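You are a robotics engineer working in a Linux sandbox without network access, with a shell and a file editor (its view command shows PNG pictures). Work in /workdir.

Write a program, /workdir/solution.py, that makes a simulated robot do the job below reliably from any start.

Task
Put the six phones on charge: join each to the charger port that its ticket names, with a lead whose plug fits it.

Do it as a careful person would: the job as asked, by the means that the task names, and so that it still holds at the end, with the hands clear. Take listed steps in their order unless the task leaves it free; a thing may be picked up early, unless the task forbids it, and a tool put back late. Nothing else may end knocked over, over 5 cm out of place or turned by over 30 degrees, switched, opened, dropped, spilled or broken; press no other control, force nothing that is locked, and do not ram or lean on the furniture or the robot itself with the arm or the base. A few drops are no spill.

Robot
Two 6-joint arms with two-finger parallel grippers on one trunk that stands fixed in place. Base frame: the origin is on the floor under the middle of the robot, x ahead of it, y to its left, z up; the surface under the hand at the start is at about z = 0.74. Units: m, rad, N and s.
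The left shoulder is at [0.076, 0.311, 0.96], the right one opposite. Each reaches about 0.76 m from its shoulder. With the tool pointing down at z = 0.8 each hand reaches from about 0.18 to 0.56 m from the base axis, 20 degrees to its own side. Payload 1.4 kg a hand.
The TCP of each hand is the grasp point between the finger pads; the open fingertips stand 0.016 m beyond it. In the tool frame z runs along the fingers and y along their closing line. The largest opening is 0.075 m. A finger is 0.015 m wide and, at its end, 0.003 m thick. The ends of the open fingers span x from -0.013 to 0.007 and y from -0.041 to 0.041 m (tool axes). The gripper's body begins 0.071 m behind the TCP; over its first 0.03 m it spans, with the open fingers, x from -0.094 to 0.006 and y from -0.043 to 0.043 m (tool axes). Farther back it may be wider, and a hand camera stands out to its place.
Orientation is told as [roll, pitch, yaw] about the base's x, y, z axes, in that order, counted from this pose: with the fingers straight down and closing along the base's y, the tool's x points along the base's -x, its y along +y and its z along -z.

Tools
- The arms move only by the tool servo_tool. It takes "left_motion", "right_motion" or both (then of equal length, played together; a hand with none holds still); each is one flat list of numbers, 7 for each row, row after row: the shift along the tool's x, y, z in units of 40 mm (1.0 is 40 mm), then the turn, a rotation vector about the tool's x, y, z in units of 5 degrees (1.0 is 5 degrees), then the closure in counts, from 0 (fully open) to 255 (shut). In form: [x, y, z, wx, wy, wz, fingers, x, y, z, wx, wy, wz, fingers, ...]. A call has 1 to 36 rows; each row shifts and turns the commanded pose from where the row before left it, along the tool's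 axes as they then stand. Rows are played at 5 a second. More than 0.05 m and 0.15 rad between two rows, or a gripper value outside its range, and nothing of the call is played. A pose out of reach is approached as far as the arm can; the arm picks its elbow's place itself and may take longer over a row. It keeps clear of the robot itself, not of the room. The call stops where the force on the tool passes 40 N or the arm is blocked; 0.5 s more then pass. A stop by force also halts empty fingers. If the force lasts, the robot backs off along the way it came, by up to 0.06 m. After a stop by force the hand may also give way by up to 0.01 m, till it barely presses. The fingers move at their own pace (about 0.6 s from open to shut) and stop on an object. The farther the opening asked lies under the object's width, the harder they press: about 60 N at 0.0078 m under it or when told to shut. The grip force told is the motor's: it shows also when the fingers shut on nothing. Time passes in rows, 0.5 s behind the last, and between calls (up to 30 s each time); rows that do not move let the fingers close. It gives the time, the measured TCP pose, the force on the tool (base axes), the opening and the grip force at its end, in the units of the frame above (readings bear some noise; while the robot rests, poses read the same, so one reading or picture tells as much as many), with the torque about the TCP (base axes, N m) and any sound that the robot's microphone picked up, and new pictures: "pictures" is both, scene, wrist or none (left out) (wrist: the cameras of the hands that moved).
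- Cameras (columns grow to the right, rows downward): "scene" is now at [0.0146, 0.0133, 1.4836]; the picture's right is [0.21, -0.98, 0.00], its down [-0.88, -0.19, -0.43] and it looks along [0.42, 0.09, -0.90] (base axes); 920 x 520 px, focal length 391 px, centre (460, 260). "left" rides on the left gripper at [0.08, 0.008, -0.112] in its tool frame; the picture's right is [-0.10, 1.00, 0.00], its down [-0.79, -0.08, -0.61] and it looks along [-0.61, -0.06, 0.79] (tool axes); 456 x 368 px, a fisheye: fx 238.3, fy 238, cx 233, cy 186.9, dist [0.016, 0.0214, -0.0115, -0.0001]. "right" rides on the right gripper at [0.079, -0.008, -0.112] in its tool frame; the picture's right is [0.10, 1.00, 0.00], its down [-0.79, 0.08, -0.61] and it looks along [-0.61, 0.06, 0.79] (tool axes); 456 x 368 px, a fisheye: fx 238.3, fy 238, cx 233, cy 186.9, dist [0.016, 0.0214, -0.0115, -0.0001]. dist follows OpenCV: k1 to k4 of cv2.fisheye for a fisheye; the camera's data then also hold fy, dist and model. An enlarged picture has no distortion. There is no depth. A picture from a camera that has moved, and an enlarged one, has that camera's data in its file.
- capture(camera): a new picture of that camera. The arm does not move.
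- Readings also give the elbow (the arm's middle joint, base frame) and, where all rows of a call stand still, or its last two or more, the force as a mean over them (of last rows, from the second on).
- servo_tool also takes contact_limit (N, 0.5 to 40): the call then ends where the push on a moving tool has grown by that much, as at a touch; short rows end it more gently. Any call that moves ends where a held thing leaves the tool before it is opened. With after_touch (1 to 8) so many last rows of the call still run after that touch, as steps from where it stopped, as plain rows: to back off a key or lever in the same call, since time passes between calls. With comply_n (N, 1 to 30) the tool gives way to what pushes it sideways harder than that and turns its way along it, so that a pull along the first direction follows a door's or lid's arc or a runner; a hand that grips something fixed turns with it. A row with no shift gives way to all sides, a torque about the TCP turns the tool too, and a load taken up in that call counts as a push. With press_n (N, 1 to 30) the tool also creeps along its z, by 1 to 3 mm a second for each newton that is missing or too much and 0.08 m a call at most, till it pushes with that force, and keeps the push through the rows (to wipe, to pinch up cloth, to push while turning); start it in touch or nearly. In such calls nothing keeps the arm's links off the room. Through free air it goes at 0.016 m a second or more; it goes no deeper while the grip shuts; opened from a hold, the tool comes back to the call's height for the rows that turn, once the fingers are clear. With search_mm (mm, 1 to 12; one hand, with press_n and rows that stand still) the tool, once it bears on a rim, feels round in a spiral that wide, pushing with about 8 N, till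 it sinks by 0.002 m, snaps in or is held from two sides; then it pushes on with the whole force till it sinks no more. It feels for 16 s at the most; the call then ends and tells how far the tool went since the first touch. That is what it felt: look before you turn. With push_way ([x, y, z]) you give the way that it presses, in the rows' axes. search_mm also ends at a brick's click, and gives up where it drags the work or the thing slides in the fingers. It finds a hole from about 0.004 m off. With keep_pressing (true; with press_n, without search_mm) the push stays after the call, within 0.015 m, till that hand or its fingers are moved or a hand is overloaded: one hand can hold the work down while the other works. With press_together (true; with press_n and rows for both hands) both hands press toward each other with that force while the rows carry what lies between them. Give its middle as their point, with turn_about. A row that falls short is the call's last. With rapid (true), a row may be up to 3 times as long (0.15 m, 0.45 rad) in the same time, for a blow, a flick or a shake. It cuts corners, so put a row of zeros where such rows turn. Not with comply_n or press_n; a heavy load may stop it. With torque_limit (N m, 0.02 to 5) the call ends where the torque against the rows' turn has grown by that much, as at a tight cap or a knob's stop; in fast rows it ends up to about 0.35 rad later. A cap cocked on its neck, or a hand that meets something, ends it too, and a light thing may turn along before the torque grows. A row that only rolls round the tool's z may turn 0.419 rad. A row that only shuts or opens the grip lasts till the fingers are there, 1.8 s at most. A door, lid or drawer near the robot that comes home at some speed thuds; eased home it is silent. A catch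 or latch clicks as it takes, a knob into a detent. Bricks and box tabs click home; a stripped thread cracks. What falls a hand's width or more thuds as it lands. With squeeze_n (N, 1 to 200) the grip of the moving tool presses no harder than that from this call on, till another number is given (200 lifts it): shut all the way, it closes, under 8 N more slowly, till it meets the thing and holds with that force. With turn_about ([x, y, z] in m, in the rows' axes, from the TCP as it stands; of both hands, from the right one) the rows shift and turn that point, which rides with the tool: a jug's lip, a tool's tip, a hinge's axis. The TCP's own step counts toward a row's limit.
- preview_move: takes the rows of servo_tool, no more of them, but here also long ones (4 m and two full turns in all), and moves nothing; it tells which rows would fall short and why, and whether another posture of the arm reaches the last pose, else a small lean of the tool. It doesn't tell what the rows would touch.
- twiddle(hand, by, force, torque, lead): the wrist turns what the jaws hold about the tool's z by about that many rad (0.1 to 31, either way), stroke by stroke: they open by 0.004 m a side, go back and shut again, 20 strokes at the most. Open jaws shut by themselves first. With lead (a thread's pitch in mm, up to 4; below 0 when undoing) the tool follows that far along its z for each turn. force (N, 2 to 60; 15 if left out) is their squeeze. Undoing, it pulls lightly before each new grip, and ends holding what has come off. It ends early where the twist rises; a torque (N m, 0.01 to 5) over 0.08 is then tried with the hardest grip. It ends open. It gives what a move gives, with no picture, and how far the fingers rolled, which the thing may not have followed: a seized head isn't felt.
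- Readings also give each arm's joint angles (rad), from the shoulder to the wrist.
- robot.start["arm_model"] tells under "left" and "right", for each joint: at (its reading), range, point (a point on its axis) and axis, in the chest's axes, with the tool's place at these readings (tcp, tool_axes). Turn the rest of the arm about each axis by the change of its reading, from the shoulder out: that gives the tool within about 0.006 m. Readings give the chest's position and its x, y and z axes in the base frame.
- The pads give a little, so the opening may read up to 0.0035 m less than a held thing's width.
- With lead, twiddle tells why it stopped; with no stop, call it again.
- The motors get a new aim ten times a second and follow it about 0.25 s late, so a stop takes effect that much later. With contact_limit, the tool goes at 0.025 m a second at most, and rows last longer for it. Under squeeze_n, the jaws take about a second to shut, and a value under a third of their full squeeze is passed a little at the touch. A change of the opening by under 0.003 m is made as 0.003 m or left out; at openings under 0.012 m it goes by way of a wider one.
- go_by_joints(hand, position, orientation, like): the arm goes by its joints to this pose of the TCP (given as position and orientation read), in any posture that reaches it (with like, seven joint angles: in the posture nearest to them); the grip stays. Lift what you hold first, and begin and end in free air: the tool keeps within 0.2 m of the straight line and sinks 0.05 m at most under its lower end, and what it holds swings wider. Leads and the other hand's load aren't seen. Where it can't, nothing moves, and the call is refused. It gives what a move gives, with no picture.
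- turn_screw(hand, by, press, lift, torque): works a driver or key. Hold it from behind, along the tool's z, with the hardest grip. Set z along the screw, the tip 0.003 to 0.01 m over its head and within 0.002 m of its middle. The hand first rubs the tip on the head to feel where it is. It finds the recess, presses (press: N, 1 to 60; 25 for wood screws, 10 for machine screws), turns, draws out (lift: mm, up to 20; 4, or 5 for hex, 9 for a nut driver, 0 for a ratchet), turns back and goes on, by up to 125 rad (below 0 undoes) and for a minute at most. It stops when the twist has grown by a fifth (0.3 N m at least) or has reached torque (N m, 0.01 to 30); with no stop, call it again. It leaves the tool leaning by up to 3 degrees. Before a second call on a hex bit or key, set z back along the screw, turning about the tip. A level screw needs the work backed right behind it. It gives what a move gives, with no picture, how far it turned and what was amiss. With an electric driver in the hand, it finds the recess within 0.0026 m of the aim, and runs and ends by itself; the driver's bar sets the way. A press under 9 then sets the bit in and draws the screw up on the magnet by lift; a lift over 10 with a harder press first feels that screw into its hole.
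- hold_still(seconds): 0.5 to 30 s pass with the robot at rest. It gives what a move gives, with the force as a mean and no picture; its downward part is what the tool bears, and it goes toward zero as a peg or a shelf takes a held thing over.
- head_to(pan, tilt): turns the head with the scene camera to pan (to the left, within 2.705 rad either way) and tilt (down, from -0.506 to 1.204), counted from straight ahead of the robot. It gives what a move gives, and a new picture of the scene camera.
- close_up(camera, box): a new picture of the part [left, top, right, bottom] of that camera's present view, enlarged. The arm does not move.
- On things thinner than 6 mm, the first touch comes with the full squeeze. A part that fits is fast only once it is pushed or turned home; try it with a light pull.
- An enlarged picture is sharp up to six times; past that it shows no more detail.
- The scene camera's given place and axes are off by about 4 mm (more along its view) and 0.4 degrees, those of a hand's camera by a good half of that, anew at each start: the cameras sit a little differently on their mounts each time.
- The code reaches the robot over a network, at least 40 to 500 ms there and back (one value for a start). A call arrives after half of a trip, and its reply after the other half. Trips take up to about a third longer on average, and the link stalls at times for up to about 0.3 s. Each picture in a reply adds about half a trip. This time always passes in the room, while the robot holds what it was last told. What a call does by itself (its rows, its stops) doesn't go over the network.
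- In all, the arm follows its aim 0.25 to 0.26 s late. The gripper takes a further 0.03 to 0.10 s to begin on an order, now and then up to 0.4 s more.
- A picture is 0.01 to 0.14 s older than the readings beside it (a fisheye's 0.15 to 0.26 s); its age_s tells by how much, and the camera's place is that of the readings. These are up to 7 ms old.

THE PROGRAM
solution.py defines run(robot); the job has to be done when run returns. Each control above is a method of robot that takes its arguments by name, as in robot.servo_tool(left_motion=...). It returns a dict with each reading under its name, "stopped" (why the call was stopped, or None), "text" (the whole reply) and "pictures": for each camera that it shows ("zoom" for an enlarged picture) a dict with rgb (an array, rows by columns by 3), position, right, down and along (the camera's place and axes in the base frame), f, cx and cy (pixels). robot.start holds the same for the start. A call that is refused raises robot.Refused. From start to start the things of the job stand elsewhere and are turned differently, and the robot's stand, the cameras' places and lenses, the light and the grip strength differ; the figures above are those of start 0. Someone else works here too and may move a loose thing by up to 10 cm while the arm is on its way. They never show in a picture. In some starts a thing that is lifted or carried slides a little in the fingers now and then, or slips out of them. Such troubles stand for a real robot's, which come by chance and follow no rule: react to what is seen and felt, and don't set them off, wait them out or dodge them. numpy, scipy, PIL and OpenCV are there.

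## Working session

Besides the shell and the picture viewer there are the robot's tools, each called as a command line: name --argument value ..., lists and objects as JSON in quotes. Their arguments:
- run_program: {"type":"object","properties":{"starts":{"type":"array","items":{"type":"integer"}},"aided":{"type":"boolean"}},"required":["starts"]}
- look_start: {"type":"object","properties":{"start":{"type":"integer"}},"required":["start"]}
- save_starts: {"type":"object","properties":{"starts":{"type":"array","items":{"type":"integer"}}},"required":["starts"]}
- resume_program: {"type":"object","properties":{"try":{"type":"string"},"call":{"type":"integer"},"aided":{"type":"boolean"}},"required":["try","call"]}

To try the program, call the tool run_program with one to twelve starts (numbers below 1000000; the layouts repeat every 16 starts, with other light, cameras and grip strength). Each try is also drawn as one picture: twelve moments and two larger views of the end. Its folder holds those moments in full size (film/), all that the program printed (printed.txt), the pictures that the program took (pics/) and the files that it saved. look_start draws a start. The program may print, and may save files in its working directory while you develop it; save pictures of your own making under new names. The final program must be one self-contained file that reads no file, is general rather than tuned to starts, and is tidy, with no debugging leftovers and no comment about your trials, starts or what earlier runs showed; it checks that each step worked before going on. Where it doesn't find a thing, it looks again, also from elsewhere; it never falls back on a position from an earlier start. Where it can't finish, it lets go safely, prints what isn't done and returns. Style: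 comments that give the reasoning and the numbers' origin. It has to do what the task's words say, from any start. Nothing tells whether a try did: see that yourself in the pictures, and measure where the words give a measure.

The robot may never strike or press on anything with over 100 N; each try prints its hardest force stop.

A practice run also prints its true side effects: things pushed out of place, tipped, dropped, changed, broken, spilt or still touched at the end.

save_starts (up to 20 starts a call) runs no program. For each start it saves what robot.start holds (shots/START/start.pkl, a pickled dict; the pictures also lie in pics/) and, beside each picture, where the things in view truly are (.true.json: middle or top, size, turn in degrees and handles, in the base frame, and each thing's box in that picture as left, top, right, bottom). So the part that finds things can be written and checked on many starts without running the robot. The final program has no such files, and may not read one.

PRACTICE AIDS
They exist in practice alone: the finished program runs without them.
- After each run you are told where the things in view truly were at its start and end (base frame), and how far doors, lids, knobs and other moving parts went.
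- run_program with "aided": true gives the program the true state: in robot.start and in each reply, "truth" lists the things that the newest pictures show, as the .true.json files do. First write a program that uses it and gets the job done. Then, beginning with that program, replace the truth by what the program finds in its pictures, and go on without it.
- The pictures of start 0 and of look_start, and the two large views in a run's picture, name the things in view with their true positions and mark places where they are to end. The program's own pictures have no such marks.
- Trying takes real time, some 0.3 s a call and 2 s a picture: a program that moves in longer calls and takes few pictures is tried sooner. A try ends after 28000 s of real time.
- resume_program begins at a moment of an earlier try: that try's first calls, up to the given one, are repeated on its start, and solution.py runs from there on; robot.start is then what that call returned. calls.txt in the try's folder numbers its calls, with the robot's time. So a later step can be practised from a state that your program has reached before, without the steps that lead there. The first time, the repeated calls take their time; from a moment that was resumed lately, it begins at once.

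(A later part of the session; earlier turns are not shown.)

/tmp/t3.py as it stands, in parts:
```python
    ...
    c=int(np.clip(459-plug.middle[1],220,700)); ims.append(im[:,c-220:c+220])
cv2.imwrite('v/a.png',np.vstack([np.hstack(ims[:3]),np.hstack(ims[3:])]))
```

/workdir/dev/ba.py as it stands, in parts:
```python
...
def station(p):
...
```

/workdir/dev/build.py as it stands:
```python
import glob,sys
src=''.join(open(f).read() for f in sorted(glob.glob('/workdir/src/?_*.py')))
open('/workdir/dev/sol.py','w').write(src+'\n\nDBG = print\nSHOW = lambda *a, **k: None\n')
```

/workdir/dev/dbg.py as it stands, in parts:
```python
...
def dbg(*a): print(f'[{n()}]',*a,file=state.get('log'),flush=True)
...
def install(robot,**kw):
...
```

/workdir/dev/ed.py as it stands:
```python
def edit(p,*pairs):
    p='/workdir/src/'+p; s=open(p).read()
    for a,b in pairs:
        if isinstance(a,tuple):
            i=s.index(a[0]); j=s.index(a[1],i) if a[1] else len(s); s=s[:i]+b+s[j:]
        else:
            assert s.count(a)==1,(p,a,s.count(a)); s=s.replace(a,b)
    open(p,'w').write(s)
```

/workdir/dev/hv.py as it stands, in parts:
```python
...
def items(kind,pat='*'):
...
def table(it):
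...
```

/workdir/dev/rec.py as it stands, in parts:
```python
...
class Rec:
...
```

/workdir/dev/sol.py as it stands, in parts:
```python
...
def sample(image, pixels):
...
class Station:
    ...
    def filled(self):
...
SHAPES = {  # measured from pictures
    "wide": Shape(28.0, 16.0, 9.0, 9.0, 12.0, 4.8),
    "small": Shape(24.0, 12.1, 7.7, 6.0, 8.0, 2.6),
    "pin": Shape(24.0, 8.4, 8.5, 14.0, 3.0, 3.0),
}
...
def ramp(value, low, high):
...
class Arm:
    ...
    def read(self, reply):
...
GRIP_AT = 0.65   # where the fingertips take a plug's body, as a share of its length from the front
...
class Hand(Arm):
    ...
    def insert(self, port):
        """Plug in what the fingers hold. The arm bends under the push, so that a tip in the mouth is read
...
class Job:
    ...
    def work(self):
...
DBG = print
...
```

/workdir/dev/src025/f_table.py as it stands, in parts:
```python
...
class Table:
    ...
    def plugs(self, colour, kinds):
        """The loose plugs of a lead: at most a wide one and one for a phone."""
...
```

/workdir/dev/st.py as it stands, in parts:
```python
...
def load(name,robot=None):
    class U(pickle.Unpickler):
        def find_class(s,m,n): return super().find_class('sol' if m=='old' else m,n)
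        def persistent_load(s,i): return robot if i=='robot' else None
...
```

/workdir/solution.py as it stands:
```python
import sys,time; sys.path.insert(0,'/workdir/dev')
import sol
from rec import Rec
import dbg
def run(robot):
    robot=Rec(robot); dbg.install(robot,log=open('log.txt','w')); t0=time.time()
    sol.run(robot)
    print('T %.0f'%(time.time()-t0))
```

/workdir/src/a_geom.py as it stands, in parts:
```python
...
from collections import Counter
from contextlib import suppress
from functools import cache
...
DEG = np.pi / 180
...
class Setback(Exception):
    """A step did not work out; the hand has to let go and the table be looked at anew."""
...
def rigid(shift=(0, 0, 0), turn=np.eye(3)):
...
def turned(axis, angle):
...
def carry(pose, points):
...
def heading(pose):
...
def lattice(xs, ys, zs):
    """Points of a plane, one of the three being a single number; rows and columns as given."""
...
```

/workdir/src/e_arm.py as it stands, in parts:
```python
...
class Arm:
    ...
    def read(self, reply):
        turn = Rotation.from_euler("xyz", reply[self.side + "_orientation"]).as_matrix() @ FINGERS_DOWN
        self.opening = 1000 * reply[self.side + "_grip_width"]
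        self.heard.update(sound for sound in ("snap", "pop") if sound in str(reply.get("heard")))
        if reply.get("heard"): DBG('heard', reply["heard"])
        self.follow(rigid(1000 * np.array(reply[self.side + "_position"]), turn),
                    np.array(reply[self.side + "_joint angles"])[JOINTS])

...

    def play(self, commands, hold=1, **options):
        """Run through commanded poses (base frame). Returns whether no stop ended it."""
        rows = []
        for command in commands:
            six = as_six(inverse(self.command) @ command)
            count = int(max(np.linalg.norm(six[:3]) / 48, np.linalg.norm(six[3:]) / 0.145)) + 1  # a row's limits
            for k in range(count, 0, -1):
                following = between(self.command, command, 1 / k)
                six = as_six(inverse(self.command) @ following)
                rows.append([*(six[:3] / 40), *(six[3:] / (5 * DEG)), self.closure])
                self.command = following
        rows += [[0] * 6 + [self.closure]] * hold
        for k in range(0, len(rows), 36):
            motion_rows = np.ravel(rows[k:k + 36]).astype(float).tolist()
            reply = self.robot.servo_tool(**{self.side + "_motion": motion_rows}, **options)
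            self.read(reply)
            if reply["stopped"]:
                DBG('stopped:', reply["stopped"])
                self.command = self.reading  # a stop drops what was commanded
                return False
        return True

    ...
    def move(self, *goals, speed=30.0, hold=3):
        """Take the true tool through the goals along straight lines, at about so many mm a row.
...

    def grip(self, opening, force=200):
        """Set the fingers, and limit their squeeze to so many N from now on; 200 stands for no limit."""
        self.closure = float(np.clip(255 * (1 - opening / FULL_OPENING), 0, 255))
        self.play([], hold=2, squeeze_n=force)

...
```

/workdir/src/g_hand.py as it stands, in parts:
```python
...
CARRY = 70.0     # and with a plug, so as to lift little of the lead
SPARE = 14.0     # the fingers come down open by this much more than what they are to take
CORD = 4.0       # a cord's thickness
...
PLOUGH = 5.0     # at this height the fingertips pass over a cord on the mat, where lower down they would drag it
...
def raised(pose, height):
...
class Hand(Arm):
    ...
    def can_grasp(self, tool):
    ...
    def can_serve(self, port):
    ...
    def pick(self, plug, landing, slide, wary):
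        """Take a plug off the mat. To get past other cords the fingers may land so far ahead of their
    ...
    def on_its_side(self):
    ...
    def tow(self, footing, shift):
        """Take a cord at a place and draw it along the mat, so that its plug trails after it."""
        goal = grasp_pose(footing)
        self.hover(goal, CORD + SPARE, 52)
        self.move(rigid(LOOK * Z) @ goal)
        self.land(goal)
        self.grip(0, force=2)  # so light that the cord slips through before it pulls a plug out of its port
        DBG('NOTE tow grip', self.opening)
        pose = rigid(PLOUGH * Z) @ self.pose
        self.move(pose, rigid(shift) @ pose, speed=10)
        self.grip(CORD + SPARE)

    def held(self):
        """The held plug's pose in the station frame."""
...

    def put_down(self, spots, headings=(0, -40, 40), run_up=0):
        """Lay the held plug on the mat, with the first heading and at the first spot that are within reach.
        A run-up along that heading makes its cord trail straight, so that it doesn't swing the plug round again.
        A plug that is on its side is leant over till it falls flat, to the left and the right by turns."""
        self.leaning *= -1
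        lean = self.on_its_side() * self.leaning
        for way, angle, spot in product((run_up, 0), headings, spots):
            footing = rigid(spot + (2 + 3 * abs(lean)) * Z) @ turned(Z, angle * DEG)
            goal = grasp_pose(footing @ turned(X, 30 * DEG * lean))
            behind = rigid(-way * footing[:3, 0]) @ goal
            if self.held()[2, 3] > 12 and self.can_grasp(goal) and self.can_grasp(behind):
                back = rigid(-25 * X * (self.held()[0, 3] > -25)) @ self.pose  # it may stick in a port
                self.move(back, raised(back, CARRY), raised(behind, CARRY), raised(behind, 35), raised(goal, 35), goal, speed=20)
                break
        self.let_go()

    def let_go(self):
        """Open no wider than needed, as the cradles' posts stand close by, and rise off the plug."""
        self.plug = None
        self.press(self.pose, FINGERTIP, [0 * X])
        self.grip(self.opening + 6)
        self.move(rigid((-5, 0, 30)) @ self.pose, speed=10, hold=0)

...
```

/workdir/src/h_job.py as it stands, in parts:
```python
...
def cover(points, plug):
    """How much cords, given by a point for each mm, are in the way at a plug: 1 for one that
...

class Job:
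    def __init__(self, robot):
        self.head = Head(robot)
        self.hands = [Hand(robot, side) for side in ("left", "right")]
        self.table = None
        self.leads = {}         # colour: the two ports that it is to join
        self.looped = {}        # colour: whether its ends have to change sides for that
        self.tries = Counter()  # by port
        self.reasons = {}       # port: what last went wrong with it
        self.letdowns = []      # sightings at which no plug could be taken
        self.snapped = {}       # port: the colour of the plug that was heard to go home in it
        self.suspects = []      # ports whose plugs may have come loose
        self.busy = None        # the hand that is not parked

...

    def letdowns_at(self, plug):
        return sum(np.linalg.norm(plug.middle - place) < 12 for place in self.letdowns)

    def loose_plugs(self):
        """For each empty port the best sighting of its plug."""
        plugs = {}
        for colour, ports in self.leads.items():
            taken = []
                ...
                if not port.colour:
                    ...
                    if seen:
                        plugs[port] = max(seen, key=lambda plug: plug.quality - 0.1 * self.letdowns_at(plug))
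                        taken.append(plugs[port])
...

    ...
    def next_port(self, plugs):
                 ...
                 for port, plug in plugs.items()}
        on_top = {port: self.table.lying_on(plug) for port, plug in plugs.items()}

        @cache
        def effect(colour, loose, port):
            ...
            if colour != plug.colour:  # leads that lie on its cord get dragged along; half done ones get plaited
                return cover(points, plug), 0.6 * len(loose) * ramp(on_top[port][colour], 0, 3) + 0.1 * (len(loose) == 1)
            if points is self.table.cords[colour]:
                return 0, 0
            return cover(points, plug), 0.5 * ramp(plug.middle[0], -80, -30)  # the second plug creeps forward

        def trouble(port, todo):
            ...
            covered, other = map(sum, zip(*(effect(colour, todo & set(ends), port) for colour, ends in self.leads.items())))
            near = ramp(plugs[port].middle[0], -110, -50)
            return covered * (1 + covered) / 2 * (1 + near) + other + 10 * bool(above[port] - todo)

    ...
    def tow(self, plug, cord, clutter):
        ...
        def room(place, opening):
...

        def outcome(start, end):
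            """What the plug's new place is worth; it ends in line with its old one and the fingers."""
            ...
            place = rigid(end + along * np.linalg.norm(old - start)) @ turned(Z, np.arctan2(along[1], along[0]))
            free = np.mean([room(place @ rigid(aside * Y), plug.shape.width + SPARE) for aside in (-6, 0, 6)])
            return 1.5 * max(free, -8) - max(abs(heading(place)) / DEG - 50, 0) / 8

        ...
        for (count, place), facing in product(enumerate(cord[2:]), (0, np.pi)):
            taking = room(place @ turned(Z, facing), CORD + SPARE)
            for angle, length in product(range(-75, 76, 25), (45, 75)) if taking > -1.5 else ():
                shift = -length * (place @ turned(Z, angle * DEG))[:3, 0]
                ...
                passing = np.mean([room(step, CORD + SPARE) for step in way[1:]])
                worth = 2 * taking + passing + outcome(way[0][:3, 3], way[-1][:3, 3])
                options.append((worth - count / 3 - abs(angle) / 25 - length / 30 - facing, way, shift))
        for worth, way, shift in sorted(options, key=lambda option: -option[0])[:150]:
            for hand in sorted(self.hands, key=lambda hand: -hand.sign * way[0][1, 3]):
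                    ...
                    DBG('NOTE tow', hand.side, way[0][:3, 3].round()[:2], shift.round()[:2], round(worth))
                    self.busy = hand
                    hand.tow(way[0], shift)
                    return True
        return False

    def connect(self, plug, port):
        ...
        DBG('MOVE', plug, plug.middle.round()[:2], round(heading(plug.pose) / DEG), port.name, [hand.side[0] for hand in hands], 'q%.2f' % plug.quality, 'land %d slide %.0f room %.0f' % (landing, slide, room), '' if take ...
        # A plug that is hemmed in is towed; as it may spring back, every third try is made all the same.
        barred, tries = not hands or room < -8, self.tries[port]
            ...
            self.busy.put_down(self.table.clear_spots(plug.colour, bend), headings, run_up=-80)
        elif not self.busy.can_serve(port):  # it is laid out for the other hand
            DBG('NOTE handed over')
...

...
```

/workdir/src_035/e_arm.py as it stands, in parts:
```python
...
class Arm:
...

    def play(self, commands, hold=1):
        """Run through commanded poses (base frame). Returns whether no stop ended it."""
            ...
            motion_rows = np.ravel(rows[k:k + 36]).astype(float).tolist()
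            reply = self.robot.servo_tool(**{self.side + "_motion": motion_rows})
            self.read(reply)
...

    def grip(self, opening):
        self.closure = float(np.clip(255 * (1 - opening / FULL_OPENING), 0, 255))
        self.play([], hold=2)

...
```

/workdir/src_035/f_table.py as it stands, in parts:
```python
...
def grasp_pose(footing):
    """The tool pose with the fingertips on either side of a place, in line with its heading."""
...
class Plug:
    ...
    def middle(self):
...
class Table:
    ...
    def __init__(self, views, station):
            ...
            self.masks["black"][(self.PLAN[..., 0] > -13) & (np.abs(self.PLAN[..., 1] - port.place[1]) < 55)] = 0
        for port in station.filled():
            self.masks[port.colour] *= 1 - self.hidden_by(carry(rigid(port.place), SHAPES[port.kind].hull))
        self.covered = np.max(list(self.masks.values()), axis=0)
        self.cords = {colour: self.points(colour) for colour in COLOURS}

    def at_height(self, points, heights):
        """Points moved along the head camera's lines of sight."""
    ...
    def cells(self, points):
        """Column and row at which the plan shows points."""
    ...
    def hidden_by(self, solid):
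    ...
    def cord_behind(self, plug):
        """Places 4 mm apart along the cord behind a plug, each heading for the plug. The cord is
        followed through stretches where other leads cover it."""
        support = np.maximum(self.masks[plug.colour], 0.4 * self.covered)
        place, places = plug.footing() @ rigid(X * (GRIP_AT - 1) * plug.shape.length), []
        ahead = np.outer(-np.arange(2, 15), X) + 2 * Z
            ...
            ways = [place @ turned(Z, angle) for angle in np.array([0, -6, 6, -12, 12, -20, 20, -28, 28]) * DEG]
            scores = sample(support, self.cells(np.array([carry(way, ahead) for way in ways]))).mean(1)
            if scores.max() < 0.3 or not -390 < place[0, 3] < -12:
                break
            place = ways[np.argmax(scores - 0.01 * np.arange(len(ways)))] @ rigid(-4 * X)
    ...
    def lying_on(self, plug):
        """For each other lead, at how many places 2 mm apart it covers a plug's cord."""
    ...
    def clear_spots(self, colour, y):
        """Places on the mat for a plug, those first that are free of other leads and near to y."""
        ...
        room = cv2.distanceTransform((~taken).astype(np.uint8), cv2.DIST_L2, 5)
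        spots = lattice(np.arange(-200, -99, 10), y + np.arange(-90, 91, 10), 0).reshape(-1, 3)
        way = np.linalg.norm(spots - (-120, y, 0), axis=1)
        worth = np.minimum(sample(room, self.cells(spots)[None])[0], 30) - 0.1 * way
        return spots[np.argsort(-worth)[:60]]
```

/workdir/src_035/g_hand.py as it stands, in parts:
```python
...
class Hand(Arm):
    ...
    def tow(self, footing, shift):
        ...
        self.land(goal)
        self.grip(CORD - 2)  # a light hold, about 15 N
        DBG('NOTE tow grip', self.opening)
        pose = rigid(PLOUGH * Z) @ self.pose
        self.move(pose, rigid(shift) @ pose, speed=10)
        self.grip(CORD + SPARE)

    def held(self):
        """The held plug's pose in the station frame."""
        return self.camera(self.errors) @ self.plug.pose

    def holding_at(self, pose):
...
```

View /workdir/v/a.png

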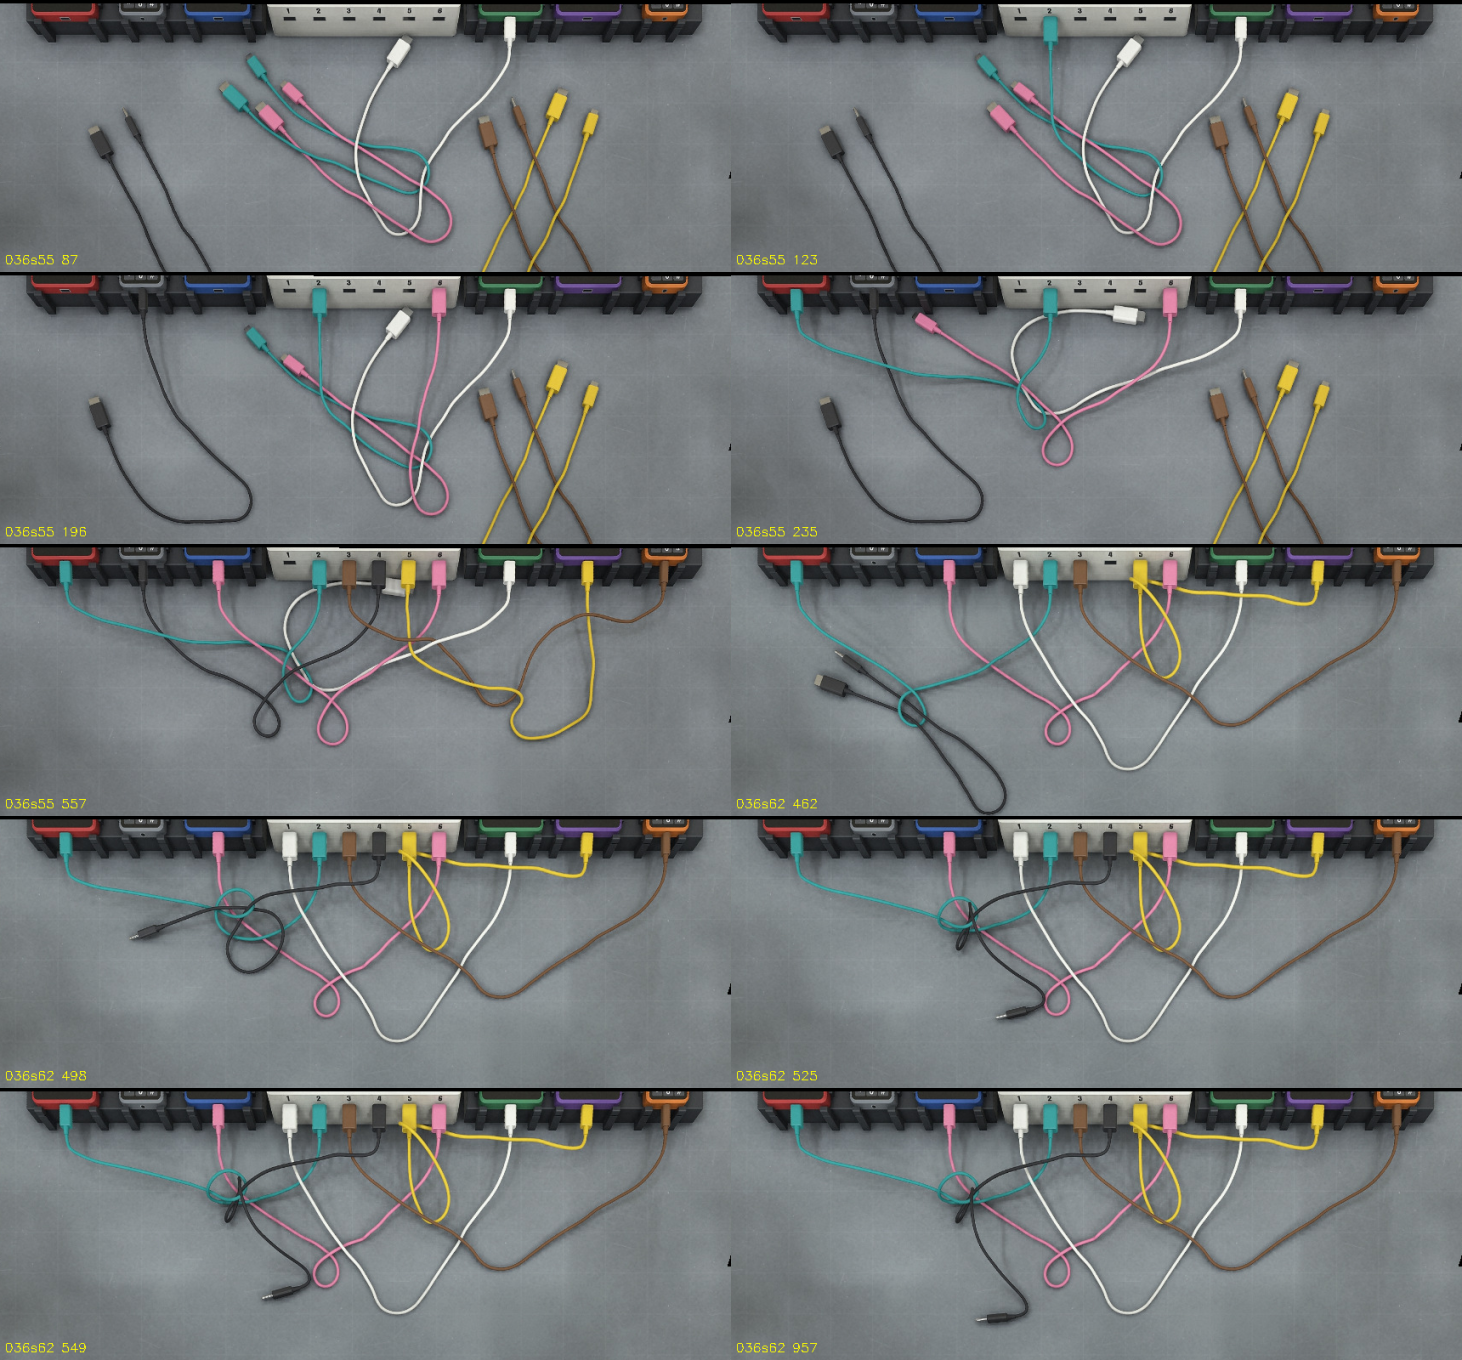

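```bash
cd /workdir; cat > dev/calls.py <<'E'
import sys,pickle; sys.path.insert(0,'/workdir/dev')
import numpy as np
run='/workdir/runs/'+sys.argv[1].replace('s','_start'); side=sys.argv[2]; a,b=map(int,sys.argv[3:5])
with open(run+'/rec.pkl','rb') as f:
    for n in range(b+1):
        name,kw,r=pickle.load(f)
        if n>=a and name!='close_up': print(n,name[:5],len(kw.get(side+'_motion',[]))//7,kw.get('squeeze_n',''),'t%.1f'%r['time'],(np.array(r[side+'_position'])*1000-[545,20,740]).round(),'w%.1f'%(r[side+'_grip_width']*1000),'g',r[side+'_grasp_force'],r.get('heard') or '',(r['stopped'] or '')[:60])
E
python3 dev/calls.py 036s55 left 265 269; python3 dev/calls.py 036s49 left 472 476; python3 dev/calls.py 036s53 left 508 511; python3 dev/calls.py 036s57 right 286 289;  python3 dev/calls.py 036s62 right 535 543
```

```text
265 servo 3  t371.0 [-40. 180.  14.] w18.0 g 0.1  
266 servo 2 2 t376.8 [-40. 180.  14.] w15.4 g 1.9  
267 servo 12  t379.8 [-65. 143.  20.] w0.0 g 7.5  
268 servo 2 200 t381.4 [-65. 144.  19.] w18.0 g 0.0  
269 servo 2  t382.5 [-69. 142. 112.] w18.0 g 0.1  
472 servo 3  t709.3 [-93. 280.  15.] w17.8 g 0.2  
473 servo 2 2 t713.0 [-93. 281.  15.] w0.0 g 45.7  
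474 servo 15  t716.6 [-159.  270.   24.] w0.0 g 46.0  
475 servo 2 200 t718.3 [-157.  270.   24.] w17.9 g 0.0  
476 servo 2  t719.3 [-163.  270.  108.] w17.9 g 0.1  
508 servo 3  t899.0 [-150.  229.   14.] w17.7 g 0.0  
509 servo 2 2 t902.9 [-151.  230.   14.] w1.5 g 26.5  
510 servo 15  t906.7 [-221.  220.   22.] w1.5 g 26.3  
511 servo 2 200 t908.2 [-222.  221.   22.] w18.3 g 0.2  
286 servo 3  t472.2 [-37. -80.  14.] w17.9 g 0.0  
287 servo 2 2 t473.9 [-38. -78.  15.] w0.0 g 45.2  
288 servo 12  t476.9 [ -76. -101.   18.] w0.0 g 45.7  
289 servo 2 200 t478.2 [ -77. -101.   17.] w17.9 g 0.0  
535 servo 2 200 t840.7 [-202.   93.   24.] w7.2 g 59.9  
537 servo 8  t843.4 [-203.   92.   38.] w7.2 g 60.0  
539 servo 5  t845.5 [-203.   90.   75.] w7.2 g 60.1  
540 servo 1  t848.4 [-204.   91.   75.] w7.2 g 60.5  
541 servo 2 200 t849.7 [-204.   91.   75.] w13.2 g 0.0  
542 servo 7  t851.8 [-210.   91.  103.] w13.2 g 0.0  
543 servo 1  t852.7 [-216.   96.  126.] w13.2 g 0.1  
```

```bash
cd /workdir; python3 - <<'E'
import pickle,glob,re
for run in sorted(glob.glob('runs/035*')):
    ns=[int(m[1]) for m in re.finditer(r'\[(\d+)\] NOTE tow grip',open(run+'/log.txt').read())]
    if not ns: continue
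    with open(run+'/rec.pkl','rb') as f:
        for n in range(max(ns)+2):
            name,kw,r=pickle.load(f)
            if n in ns or n-1 in ns:
                s='left' if 'left_motion' in kw else 'right'; print('\n'*(n in ns)+run[-2:],n,'w%.1f'%(r[s+'_grip_width']*1000),r[s+'_grasp_force'],r[s+'_force'],end=' | ')
E
cat /tmp/d1.log /tmp/d2.log
```

```text
33 419 w1.4 0.2 [0.3, 0.2, 2.4] | 33 420 w1.4 0.0 [2.9, -1.7, 0.8] | 
35 328 w3.1 7.4 [-1.7, -2.2, 9.5] | 35 329 w3.1 7.5 [4.0, 0.6, -1.2] | 
37 127 w2.7 4.1 [-0.4, -0.1, 7.0] | 37 128 w2.7 4.7 [3.4, -0.5, -2.0] | 
37 559 w3.1 7.7 [-0.2, 1.4, 6.8] | 37 560 w2.7 7.5 [-4.4, -0.1, 0.8] | 
37 611 w2.7 7.6 [0.8, 1.4, 4.4] | 37 612 w2.7 7.3 [-3.7, -0.2, 0.5] | 
37 673 w2.7 5.6 [-0.4, 0.0, -0.7] | 37 674 w2.7 4.9 [-2.5, 1.6, 1.5] | 
39 487 w4.3 12.2 [-2.7, 2.6, 5.5] | 39 488 w4.7 15.6 [9.1, 3.5, -1.8] | 
39 694 w2.9 8.7 [-2.3, -1.8, 5.5] | 39 695 w2.9 8.0 [1.9, 3.1, -2.2] | 
39 733 w2.2 0.1 [-1.7, -0.6, 3.7] | 39 734 w2.2 0.0 [2.9, 0.2, -3.1] | 
39 749 w2.9 5.7 [-3.1, -4.0, 4.0] | 39 750 w2.9 5.5 [-2.1, -5.4, 1.3] | 
39 874 w2.9 4.1 [-0.2, -0.6, 5.3] | 39 875 w2.9 3.5 [2.6, 2.7, -2.7] | 
39 890 w2.9 5.1 [-1.7, -1.1, 7.1] | 39 891 w3.2 5.9 [-2.5, -2.7, 0.7] | 
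39 947 w2.5 1.9 [-0.2, 0.1, 2.5] | 39 948 w2.5 3.1 [0.9, -1.5, 1.6] | 
39 963 w2.9 6.4 [-1.0, -0.9, 6.0] | 39 964 w2.9 6.6 [2.6, 3.0, -2.2] | 
41 267 w2.3 57.6 [-1.3, -0.9, 2.5] | 41 268 w2.3 58.0 [-0.4, 0.3, 1.8] | 
42 320 w2.9 7.5 [-1.4, -0.8, 5.0] | 42 321 w2.9 7.6 [2.9, 3.8, -2.0] | 
43 461 w2.8 7.7 [-0.4, -0.1, 6.1] | 43 462 w2.8 7.2 [3.5, -1.2, -2.2] | 
44 320 w2.8 7.3 [-2.8, -2.4, 7.2] | 44 321 w2.8 6.9 [-0.5, -3.0, -0.8] | 
44 404 w2.8 6.9 [-3.8, -2.7, 4.5] | 44 405 w2.8 6.9 [-0.8, -3.6, -0.6] | 
46 407 w2.7 9.4 [-1.2, 0.4, 6.5] | 46 408 w2.7 9.4 [2.4, -1.4, -2.1] | 
46 423 w2.7 7.5 [-1.7, 1.0, 5.8] | 46 424 w2.7 6.9 [3.8, -0.2, -2.9] | 
47 124 w2.7 6.9 [-0.7, -1.4, 5.8] | 47 125 w2.7 8.0 [2.8, -2.4, -2.5] | 
```

```bash
cd /workdir; cat > /tmp/e4.py <<'E'
import sys; sys.path.insert(0,'/workdir/dev')
from ed import edit
edit('e_arm.py',
('def play(self, commands, hold=1, **options):','def play(self, commands, hold=1):'),
('''self.robot.servo_tool(**{self.side + "_motion": motion_rows}, **options)''','''self.robot.servo_tool(**{self.side + "_motion": motion_rows})'''),
('''    def grip(self, opening, force=200):
        """Set the fingers, and limit their squeeze to so many N from now on; 200 stands for no limit."""
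''','''    def grip(self, opening):
'''),('self.play([], hold=2, squeeze_n=force)','self.play([], hold=2)'),
('''        self.opening = 1000 * reply[self.side + "_grip_width"]
''','''        self.opening, self.squeeze = 1000 * reply[self.side + "_grip_width"], reply[self.side + "_grasp_force"]
'''))
edit('g_hand.py',
('''        self.grip(0, force=2)  # so light that the cord slips through before it pulls a plug out of its port
        DBG('NOTE tow grip', self.opening)
        pose = rigid(PLOUGH * Z) @ self.pose
        self.move(pose, rigid(shift) @ pose, speed=10)
        self.grip(CORD + SPARE)
''','''        self.grip(CORD - 2)
        DBG('NOTE tow grip', self.opening, self.squeeze)
        try:
            if not 1 < self.squeeze < 11:  # one cord is held with 4 to 9 N
                raise Setback("the fingers did not close on one cord")
            pose = rigid(PLOUGH * Z) @ self.pose
            self.move(pose, rigid(shift) @ pose, speed=10)
        finally:
            self.grip(CORD + SPARE)
'''),
(('    def put_down(','    def let_go('),'''    def put_down(self, spots, headings=(0, -40, 40), run_up=0):
        """Lay the held plug on the mat, at the first spot and with the first heading that are within reach.
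        A run-up along that heading makes its cord trail straight, so that it doesn't swing the plug round again.
        A plug that is on its side is leant over till it falls flat, to the left and the right by turns."""
        self.leaning *= -1
        lean = self.on_its_side() * self.leaning
        back = rigid(-25 * X * (self.held()[0, 3] > -25)) @ self.pose  # it may stick in a port
        way = [back, raised(back, 18)] * bool(self.held()[2, 3] > 12)
        for spot, angle in product(spots, headings) if way else ():
            footing = rigid(spot + (2 + 3 * abs(lean)) * Z) @ turned(Z, angle * DEG)
            goal = grasp_pose(footing @ turned(X, 30 * DEG * lean))
            behind = rigid(-run_up * footing[:3, 0]) @ goal
            if self.can_grasp(goal) and self.can_grasp(behind):
                way = [back, raised(back, CARRY), raised(behind, CARRY), raised(behind, 35), raised(goal, 35), goal]
                break
        if way:
            self.move(*way, speed=20)
        self.let_go()

'''))
edit('f_table.py',
('''        for port in station.filled():
            self.masks[port.colour] *= 1 - self.hidden_by(carry(rigid(port.place), SHAPES[port.kind].hull))
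        self.covered = np.max(list(self.masks.values()), axis=0)
''','''        self.covered = np.max(list(self.masks.values()), axis=0)
        for port in station.filled():
            self.masks[port.colour] *= 1 - self.hidden_by(carry(rigid(port.place), SHAPES[port.kind].hull))
'''),
('''not -390 < place[0, 3] < -12:''','''not -390 < place[0, 3] < -2:'''),
('''        spots = lattice(np.arange(-200, -99, 10), y + np.arange(-90, 91, 10), 0).reshape(-1, 3)
''','''        spots = lattice(np.arange(-200, -99, 12), np.arange(-360, 361, 12), 0).reshape(-1, 3)
'''),
('''        return spots[np.argsort(-worth)[:60]]''','''        return spots[np.argsort(-worth)]'''))
edit('h_job.py',
('''        on_top = {port: self.table.lying_on(plug) for port, plug in plugs.items()}
''','''        on_top = {port: self.table.lying_on(plug) for port, plug in plugs.items()}
        near = {port: ramp(plug.middle[0], -100, -30) for port, plug in plugs.items()}
'''),
('''                return cover(points, plug), 0.6 * len(loose) * ramp(on_top[port][colour], 0, 3) + 0.1 * (len(loose) == 1)
''','''                dragged = ramp(on_top[port][colour], 0, 3) * sum(0.5 + near[end] for end in loose)
                return cover(points, plug), dragged + 0.1 * (len(loose) == 1) * (1 + sum(near[end] for end in loose))
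'''),
('''            return cover(points, plug), 0.5 * ramp(plug.middle[0], -80, -30)  # the second plug creeps forward
''','''            return cover(points, plug), 0.5 * near[port]  # the second plug creeps forward
'''),
('''            near = ramp(plugs[port].middle[0], -110, -50)
            return covered * (1 + covered) / 2 * (1 + near) + other''','''            return covered * (1 + covered) / 2 * (1 + near[port]) + other'''),
('''for angle, length in product(range(-75, 76, 25), (45, 75)) if''','''for angle, length in product(range(-125, 126, 25), (45, 80)) if'''),
('''            taking = room(place @ turned(Z, facing), CORD + SPARE)
''','''            taking = room(place @ turned(Z, facing), CORD + SPARE) - 3 * self.letdowns_at(place[:3, 3])
'''),
('''                    self.busy = hand
                    hand.tow(way[0], shift)
''','''                    self.busy = hand
                    with self.noting(way[0][:3, 3]):
                        hand.tow(way[0], shift)
'''),
('''    def letdowns_at(self, plug):
        return sum(np.linalg.norm(plug.middle - place) < 12 for place in self.letdowns)
''','''    @contextmanager
    def noting(self, place):
        """Remember where the fingers got nothing, so that the next try is made in another way."""
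        try:
            yield
        except Setback:
            self.letdowns.append(place)
            raise

    def letdowns_at(self, place):
        return sum(np.linalg.norm(place - other) < 12 for other in self.letdowns)
'''),
('0.1 * self.letdowns_at(plug))','0.1 * self.letdowns_at(plug.middle))'),
('''        self.letdowns = []      # sightings at which no plug could be taken
''','''        self.letdowns = []      # places at which a plug or a cord could not be taken
'''),
(('        # A plug that is hemmed in is towed;','        elif not self.busy.can_serve(port):'),'''        # A plug that is hemmed in or points away is towed; every third try is made all the same.
        barred, tries = not hands or room < -8, self.tries[port]
        averted = abs(heading(plug.pose)) > 80 * DEG and not any(hand.can_serve(port) and taken is plug for hand in hands)
        if (barred or (room < 1 or averted or self.letdowns_at(plug.middle)) and tries % 3) and self.tow(plug, cord, clutter):
            return
        with self.noting(plug.middle):
            if barred:
                raise Setback(f"neither the {plug} nor its cord can be reached")
            side = plug.middle[1] + port.place[1]
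            self.busy = max(hands, key=lambda hand: (hand.can_serve(port), hand.sign * side))
            self.busy.pick(taken, landing, slide, wary=tries < 15)
        if taken is not plug:
            headings = np.copysign(np.arange(140, 90, -10), heading(taken.pose))  # turned as far as the wrist goes
            self.busy.put_down(self.table.clear_spots(plug.colour, plug.middle[1]), headings, run_up=-60)
'''))
edit('a_geom.py',('from contextlib import suppress','from contextlib import contextmanager, suppress'))
E
python3 /tmp/e4.py; python3 dev/build.py; sed -i "s/'sol' if m=='old' else m/'sol' if m.startswith('old') else m/" dev/st.py; cat /tmp/d1.log /tmp/d2.log; ls dev/states | grep -E '036s(55|62)' | tr '\n' ' '
```

```text
036s55 36 613
036s55_119.pkl 036s55_154.pkl 036s55_192.pkl 036s55_231.pkl 036s55_235.pkl 036s55_239.pkl 036s55_243.pkl 036s55_247.pkl 036s55_251.pkl 036s55_255.pkl 036s55_271.pkl 036s55_311.pkl 036s55_351.pkl 036s55_388.pkl 036s55_408.pkl 036s55_424.pkl 036s55_43.pkl 036s55_458.pkl 036s55_500.pkl 036s55_516.pkl 036s55_553.pkl 036s55_557.pkl 036s55_561.pkl 036s55_565.pkl 036s55_569.pkl 036s55_573.pkl 036s55_577.pkl 036s55_581.pkl 036s55_585.pkl 036s55_589.pkl 036s55_593.pkl 036s55_597.pkl 036s55_601.pkl 036s55_605.pkl 036s55_609.pkl 036s55_83.pkl 036s55_steps.pkl 036s62_125.pkl 036s62_159.pkl 036s62_201.pkl 036s62_243.pkl 036s62_269.pkl 036s62_307.pkl 036s62_346.pkl 036s62_382.pkl 036s62_419.pkl 036s62_43.pkl 036s62_458.pkl 036s62_494.pkl 036s62_521.pkl 036s62_545.pkl 036s62_569.pkl 036s62_593.pkl 036s62_617.pkl 036s62_641.pkl 036s62_665.pkl 036s62_689.pkl 036s62_713.pkl 036s62_737.pkl 036s62_761.pkl 036s62_785.pkl 036s62_809.pkl 036s62_833.pkl 036s62_85.pkl 036s62_857.pkl 036s62_881.pkl 
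```

```bash
cd /workdir; cat > dev/resume.py <<'E'
import sys,time,glob,re; sys.path.insert(0,'/workdir/dev')
import sol,st,dbg
from rec import Rec
def run(robot):
    t=robot.start['time']; names=open('/workdir/dev/resume.txt').read().split()
    def when(name):
        run,n=name.split('_')
        return next(float(l.split()[1]) for l in open('/workdir/runs/%s/calls.txt'%run.replace('s','_start')) if l.split()[:1]==[n])
    name=min(names,key=lambda name:abs(when(name)-t)); print(name,t,when(name))
    robot=Rec(robot); dbg.install(robot,log=open('log.txt','w')); job=st.load(name,robot); job.tries.clear(); job.letdowns.clear()
    job.work(); sol.DBG('DONE',len(job.head.station.filled()))
E
cp dev/resume.py solution.py; echo 036s55_231 036s62_494 036s55_553 035s37_211 035s41_256 035s41_651 035s37_168 > dev/resume.txt
sed -i "s/for name,pn in .*/for name,pn in (('036s55_231','port 1'),('036s55_553','port 1'),('036s62_494','phone 2'),('036s62_521','phone 2'),('035s37_211','phone 1'),('035s37_548','phone 1')):/" /tmp/t3.py; python3 /tmp/t3.py
```

```text
036s55_231 white wide plug 11 0.0s False
036s55_553 white wide plug 6 0.0s False
036s62_494 black pin plug 50 1.3s True
036s62_521 black pin plug 43 1.1s True
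035s37_211 teal small plug 6 0.0s False
035s37_548 teal small plug 50 3.1s True
```

View /workdir/v/a.png

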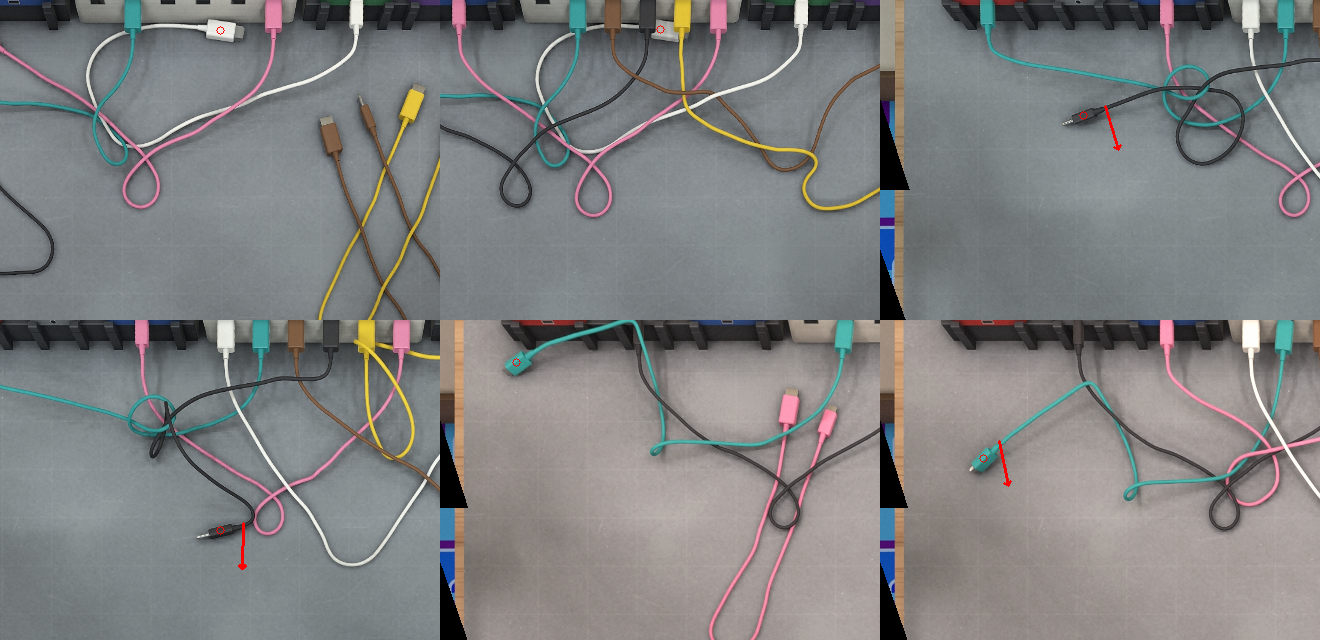

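```bash
cd /workdir; cat > /tmp/e5.py <<'E'
import sys; sys.path.insert(0,'/workdir/dev')
from ed import edit
edit('f_table.py',
('''        followed through stretches where other leads cover it."""
        support = np.maximum(self.masks[plug.colour], 0.4 * self.covered)
''','''        followed through stretches where other leads cover it, or where it runs in the shade of the station's foot."""
        support = np.maximum(self.masks[plug.colour], 0.4 * np.maximum(self.covered, self.PLAN[..., 0] > -14))
'''),
('''            scores = sample(support, self.cells(np.array([carry(way, ahead) for way in ways]))).mean(1)
            if scores.max() < 0.3 or not -390 < place[0, 3] < -2:
''','''            lines = np.array([carry(way, ahead) for way in ways])
            scores = (sample(support, self.cells(lines)) * (lines[..., 0] < -2)).mean(1)
            if scores.max() < 0.3 or place[0, 3] < -390:
'''))
edit('h_job.py',
(('        def outcome(start, end):','            free = np.mean('),'''        def outcome(start, end, limp):
            """What the plug's new place is worth. Where the cord is limp, it trails in line with its old place."""
            old = plug.footing()[:3, 3]
            along = limp * (old - end) + (1 - limp) * (old - start)
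            turn = turned(Z, np.arctan2(along[1], along[0]))
            place = rigid(end) @ turn @ rigid(X * np.linalg.norm(old - start))
'''),
('outcome(way[0][:3, 3], way[-1][:3, 3])','outcome(way[0][:3, 3], way[-1][:3, 3], ramp(count, 1, 9))'),
('max(abs(heading(place)) / DEG - 50, 0) / 8','max(abs(heading(place)) / DEG - 45, 0) / 5'))
E
python3 /tmp/e5.py; python3 dev/build.py;  python3 /tmp/t3.py
```

```text
036s55_231 white wide plug 50 0.5s True
036s55_553 white wide plug 50 1.2s True
036s62_494 black pin plug 50 1.4s True
036s62_521 black pin plug 43 2.3s True
035s37_211 teal small plug 50 0.6s True
035s37_548 teal small plug 50 3.4s True
```

View /workdir/v/a.png

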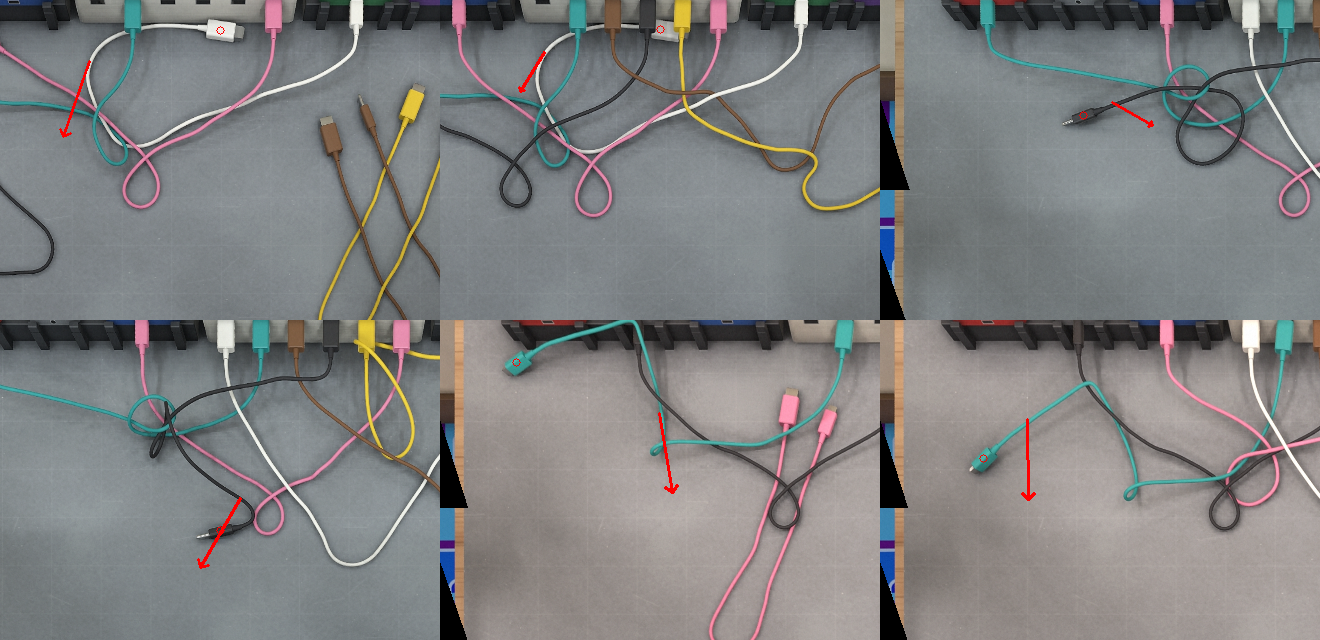

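```bash
cd /workdir; cat > /tmp/e6.py <<'E'
import sys; sys.path.insert(0,'/workdir/dev')
from ed import edit
edit('h_job.py',
('''class Job:''','''def trailed(chain, shifts):
    """Where a limp chain of points comes to lie when its first is moved by each of the shifts: each follows the last."""
    chains, lengths = np.tile(chain, (len(shifts), 1, 1)), np.linalg.norm(np.diff(chain, axis=0), axis=1)
    for _ in range(10):
        chains[:, 0] += shifts / 10
        for k, length in enumerate(lengths):
            link = chains[:, k + 1] - chains[:, k]
            chains[:, k + 1] = chains[:, k] + link * length / (np.linalg.norm(link, axis=1, keepdims=True) + 1e-9)
    return chains


class Job:'''),
(('        def outcome(start, end, limp):','        for worth, way, shift in sorted('),'''        def outcome(tail, front):
            """What the plug's new place is worth: the fingers should have room, and the plug face the station."""
            yaw = np.arctan2(*(front - tail)[1::-1])
            place = rigid(front + GRIP_AT * (tail - front)) @ turned(Z, yaw)
            free = np.mean([room(place @ rigid(aside * Y), plug.shape.width + SPARE) for aside in (-6, 0, 6)])
            return 1.5 * max(free, -8) - max(abs(yaw) / DEG - 45, 0) / 5

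        body, options = carry(plug.footing(), np.outer((GRIP_AT - 1, GRIP_AT), plug.shape.length * X)), []
        for count, facing in product(range(2, len(cord)), (0, np.pi)):
            start = cord[count] @ turned(Z, facing)
            taking = room(start, CORD + SPARE) - 3 * self.letdowns_at(start[:3, 3])
            if taking < -1.5:
                continue
            # Next to the plug the cord is too stiff to be drawn sideways.
            pulls = [pull for pull in product(range(-125, 126, 25), (45, 80)) if abs(pull[0]) <= 10 + 10 * count]
            shifts = np.array([-length * (cord[count] @ turned(Z, angle * DEG))[:3, 0] for angle, length in pulls])
            chains = trailed(np.vstack([[place[:3, 3] for place in cord[count:1:-3]], body]), shifts)
            for (angle, length), shift, chain in zip(pulls, shifts, chains):
                way = [rigid(shift * part) @ start for part in (0, 0.3, 0.6, 1)]
                passing = np.mean([room(place, CORD + SPARE) for place in way[1:]])
                effort = count / 3 + abs(angle) / 25 + length / 30 + facing
                options.append((2 * taking + passing + outcome(*chain[-2:]) - effort, way, shift))
'''))
E
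python3 /tmp/e6.py; python3 dev/build.py; sed -i "s/for name,pn in (/for name,pn in (('035s37_168','phone 2'),('035s41_256','phone 4'),('035s37_116','phone 2'),/; s/np.vstack(\[np.hstack(ims\[:3\]),np.hstack(ims\[3:\])\])/np.vstack([np.hstack(ims[k:k+3]) for k in (0,3,6)])/" /tmp/t3.py; python3 /tmp/t3.py
```

```text
035s37_168 black pin plug 50 2.6s True
035s41_256 white small plug 50 0.9s True
035s37_116 black pin plug 50 1.2s True
036s55_231 white wide plug 50 0.8s True
036s55_553 white wide plug 50 1.3s True
036s62_494 black pin plug 50 1.3s True
036s62_521 black pin plug 43 1.8s True
035s37_211 teal small plug 50 0.3s True
035s37_548 teal small plug 50 2.9s True
```

View /workdir/v/a.png

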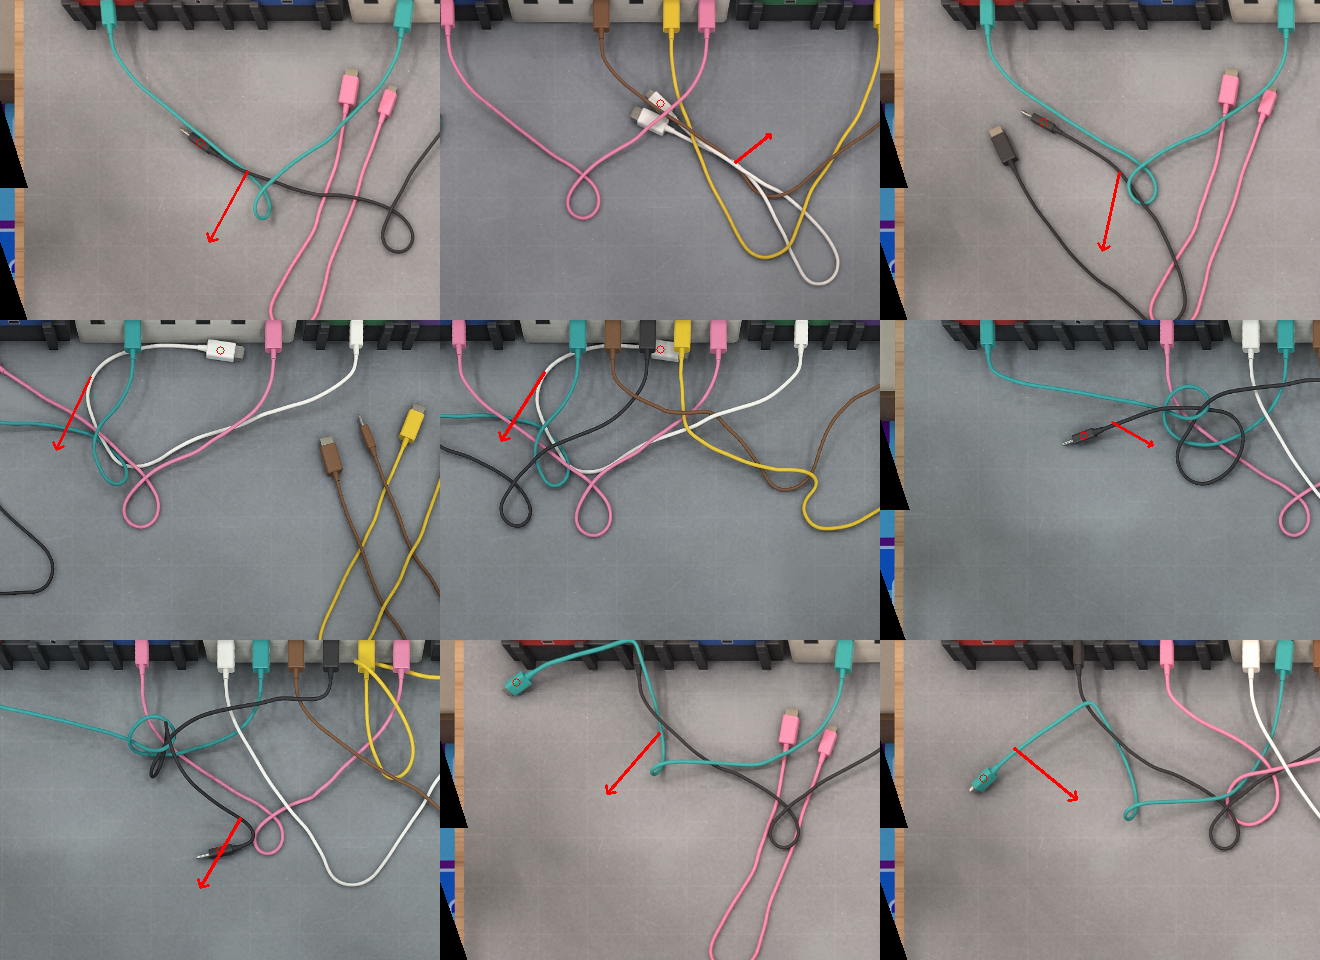

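```bash
cd /workdir; cat > /tmp/e7.py <<'E'
import sys; sys.path.insert(0,'/workdir/dev')
from ed import edit
edit('h_job.py',
('''                effort = count / 3 + abs(angle) / 25 + length / 30 + facing
''','''                overruns = any(np.linalg.norm(place[:3, 3] - plug.middle) < 20 for place in way[1:])
                effort = count / 3 + abs(angle) / 25 + length / 30 + facing + 20 * overruns
'''))
E
python3 /tmp/e7.py; python3 dev/build.py
```

```text
(no output)
```

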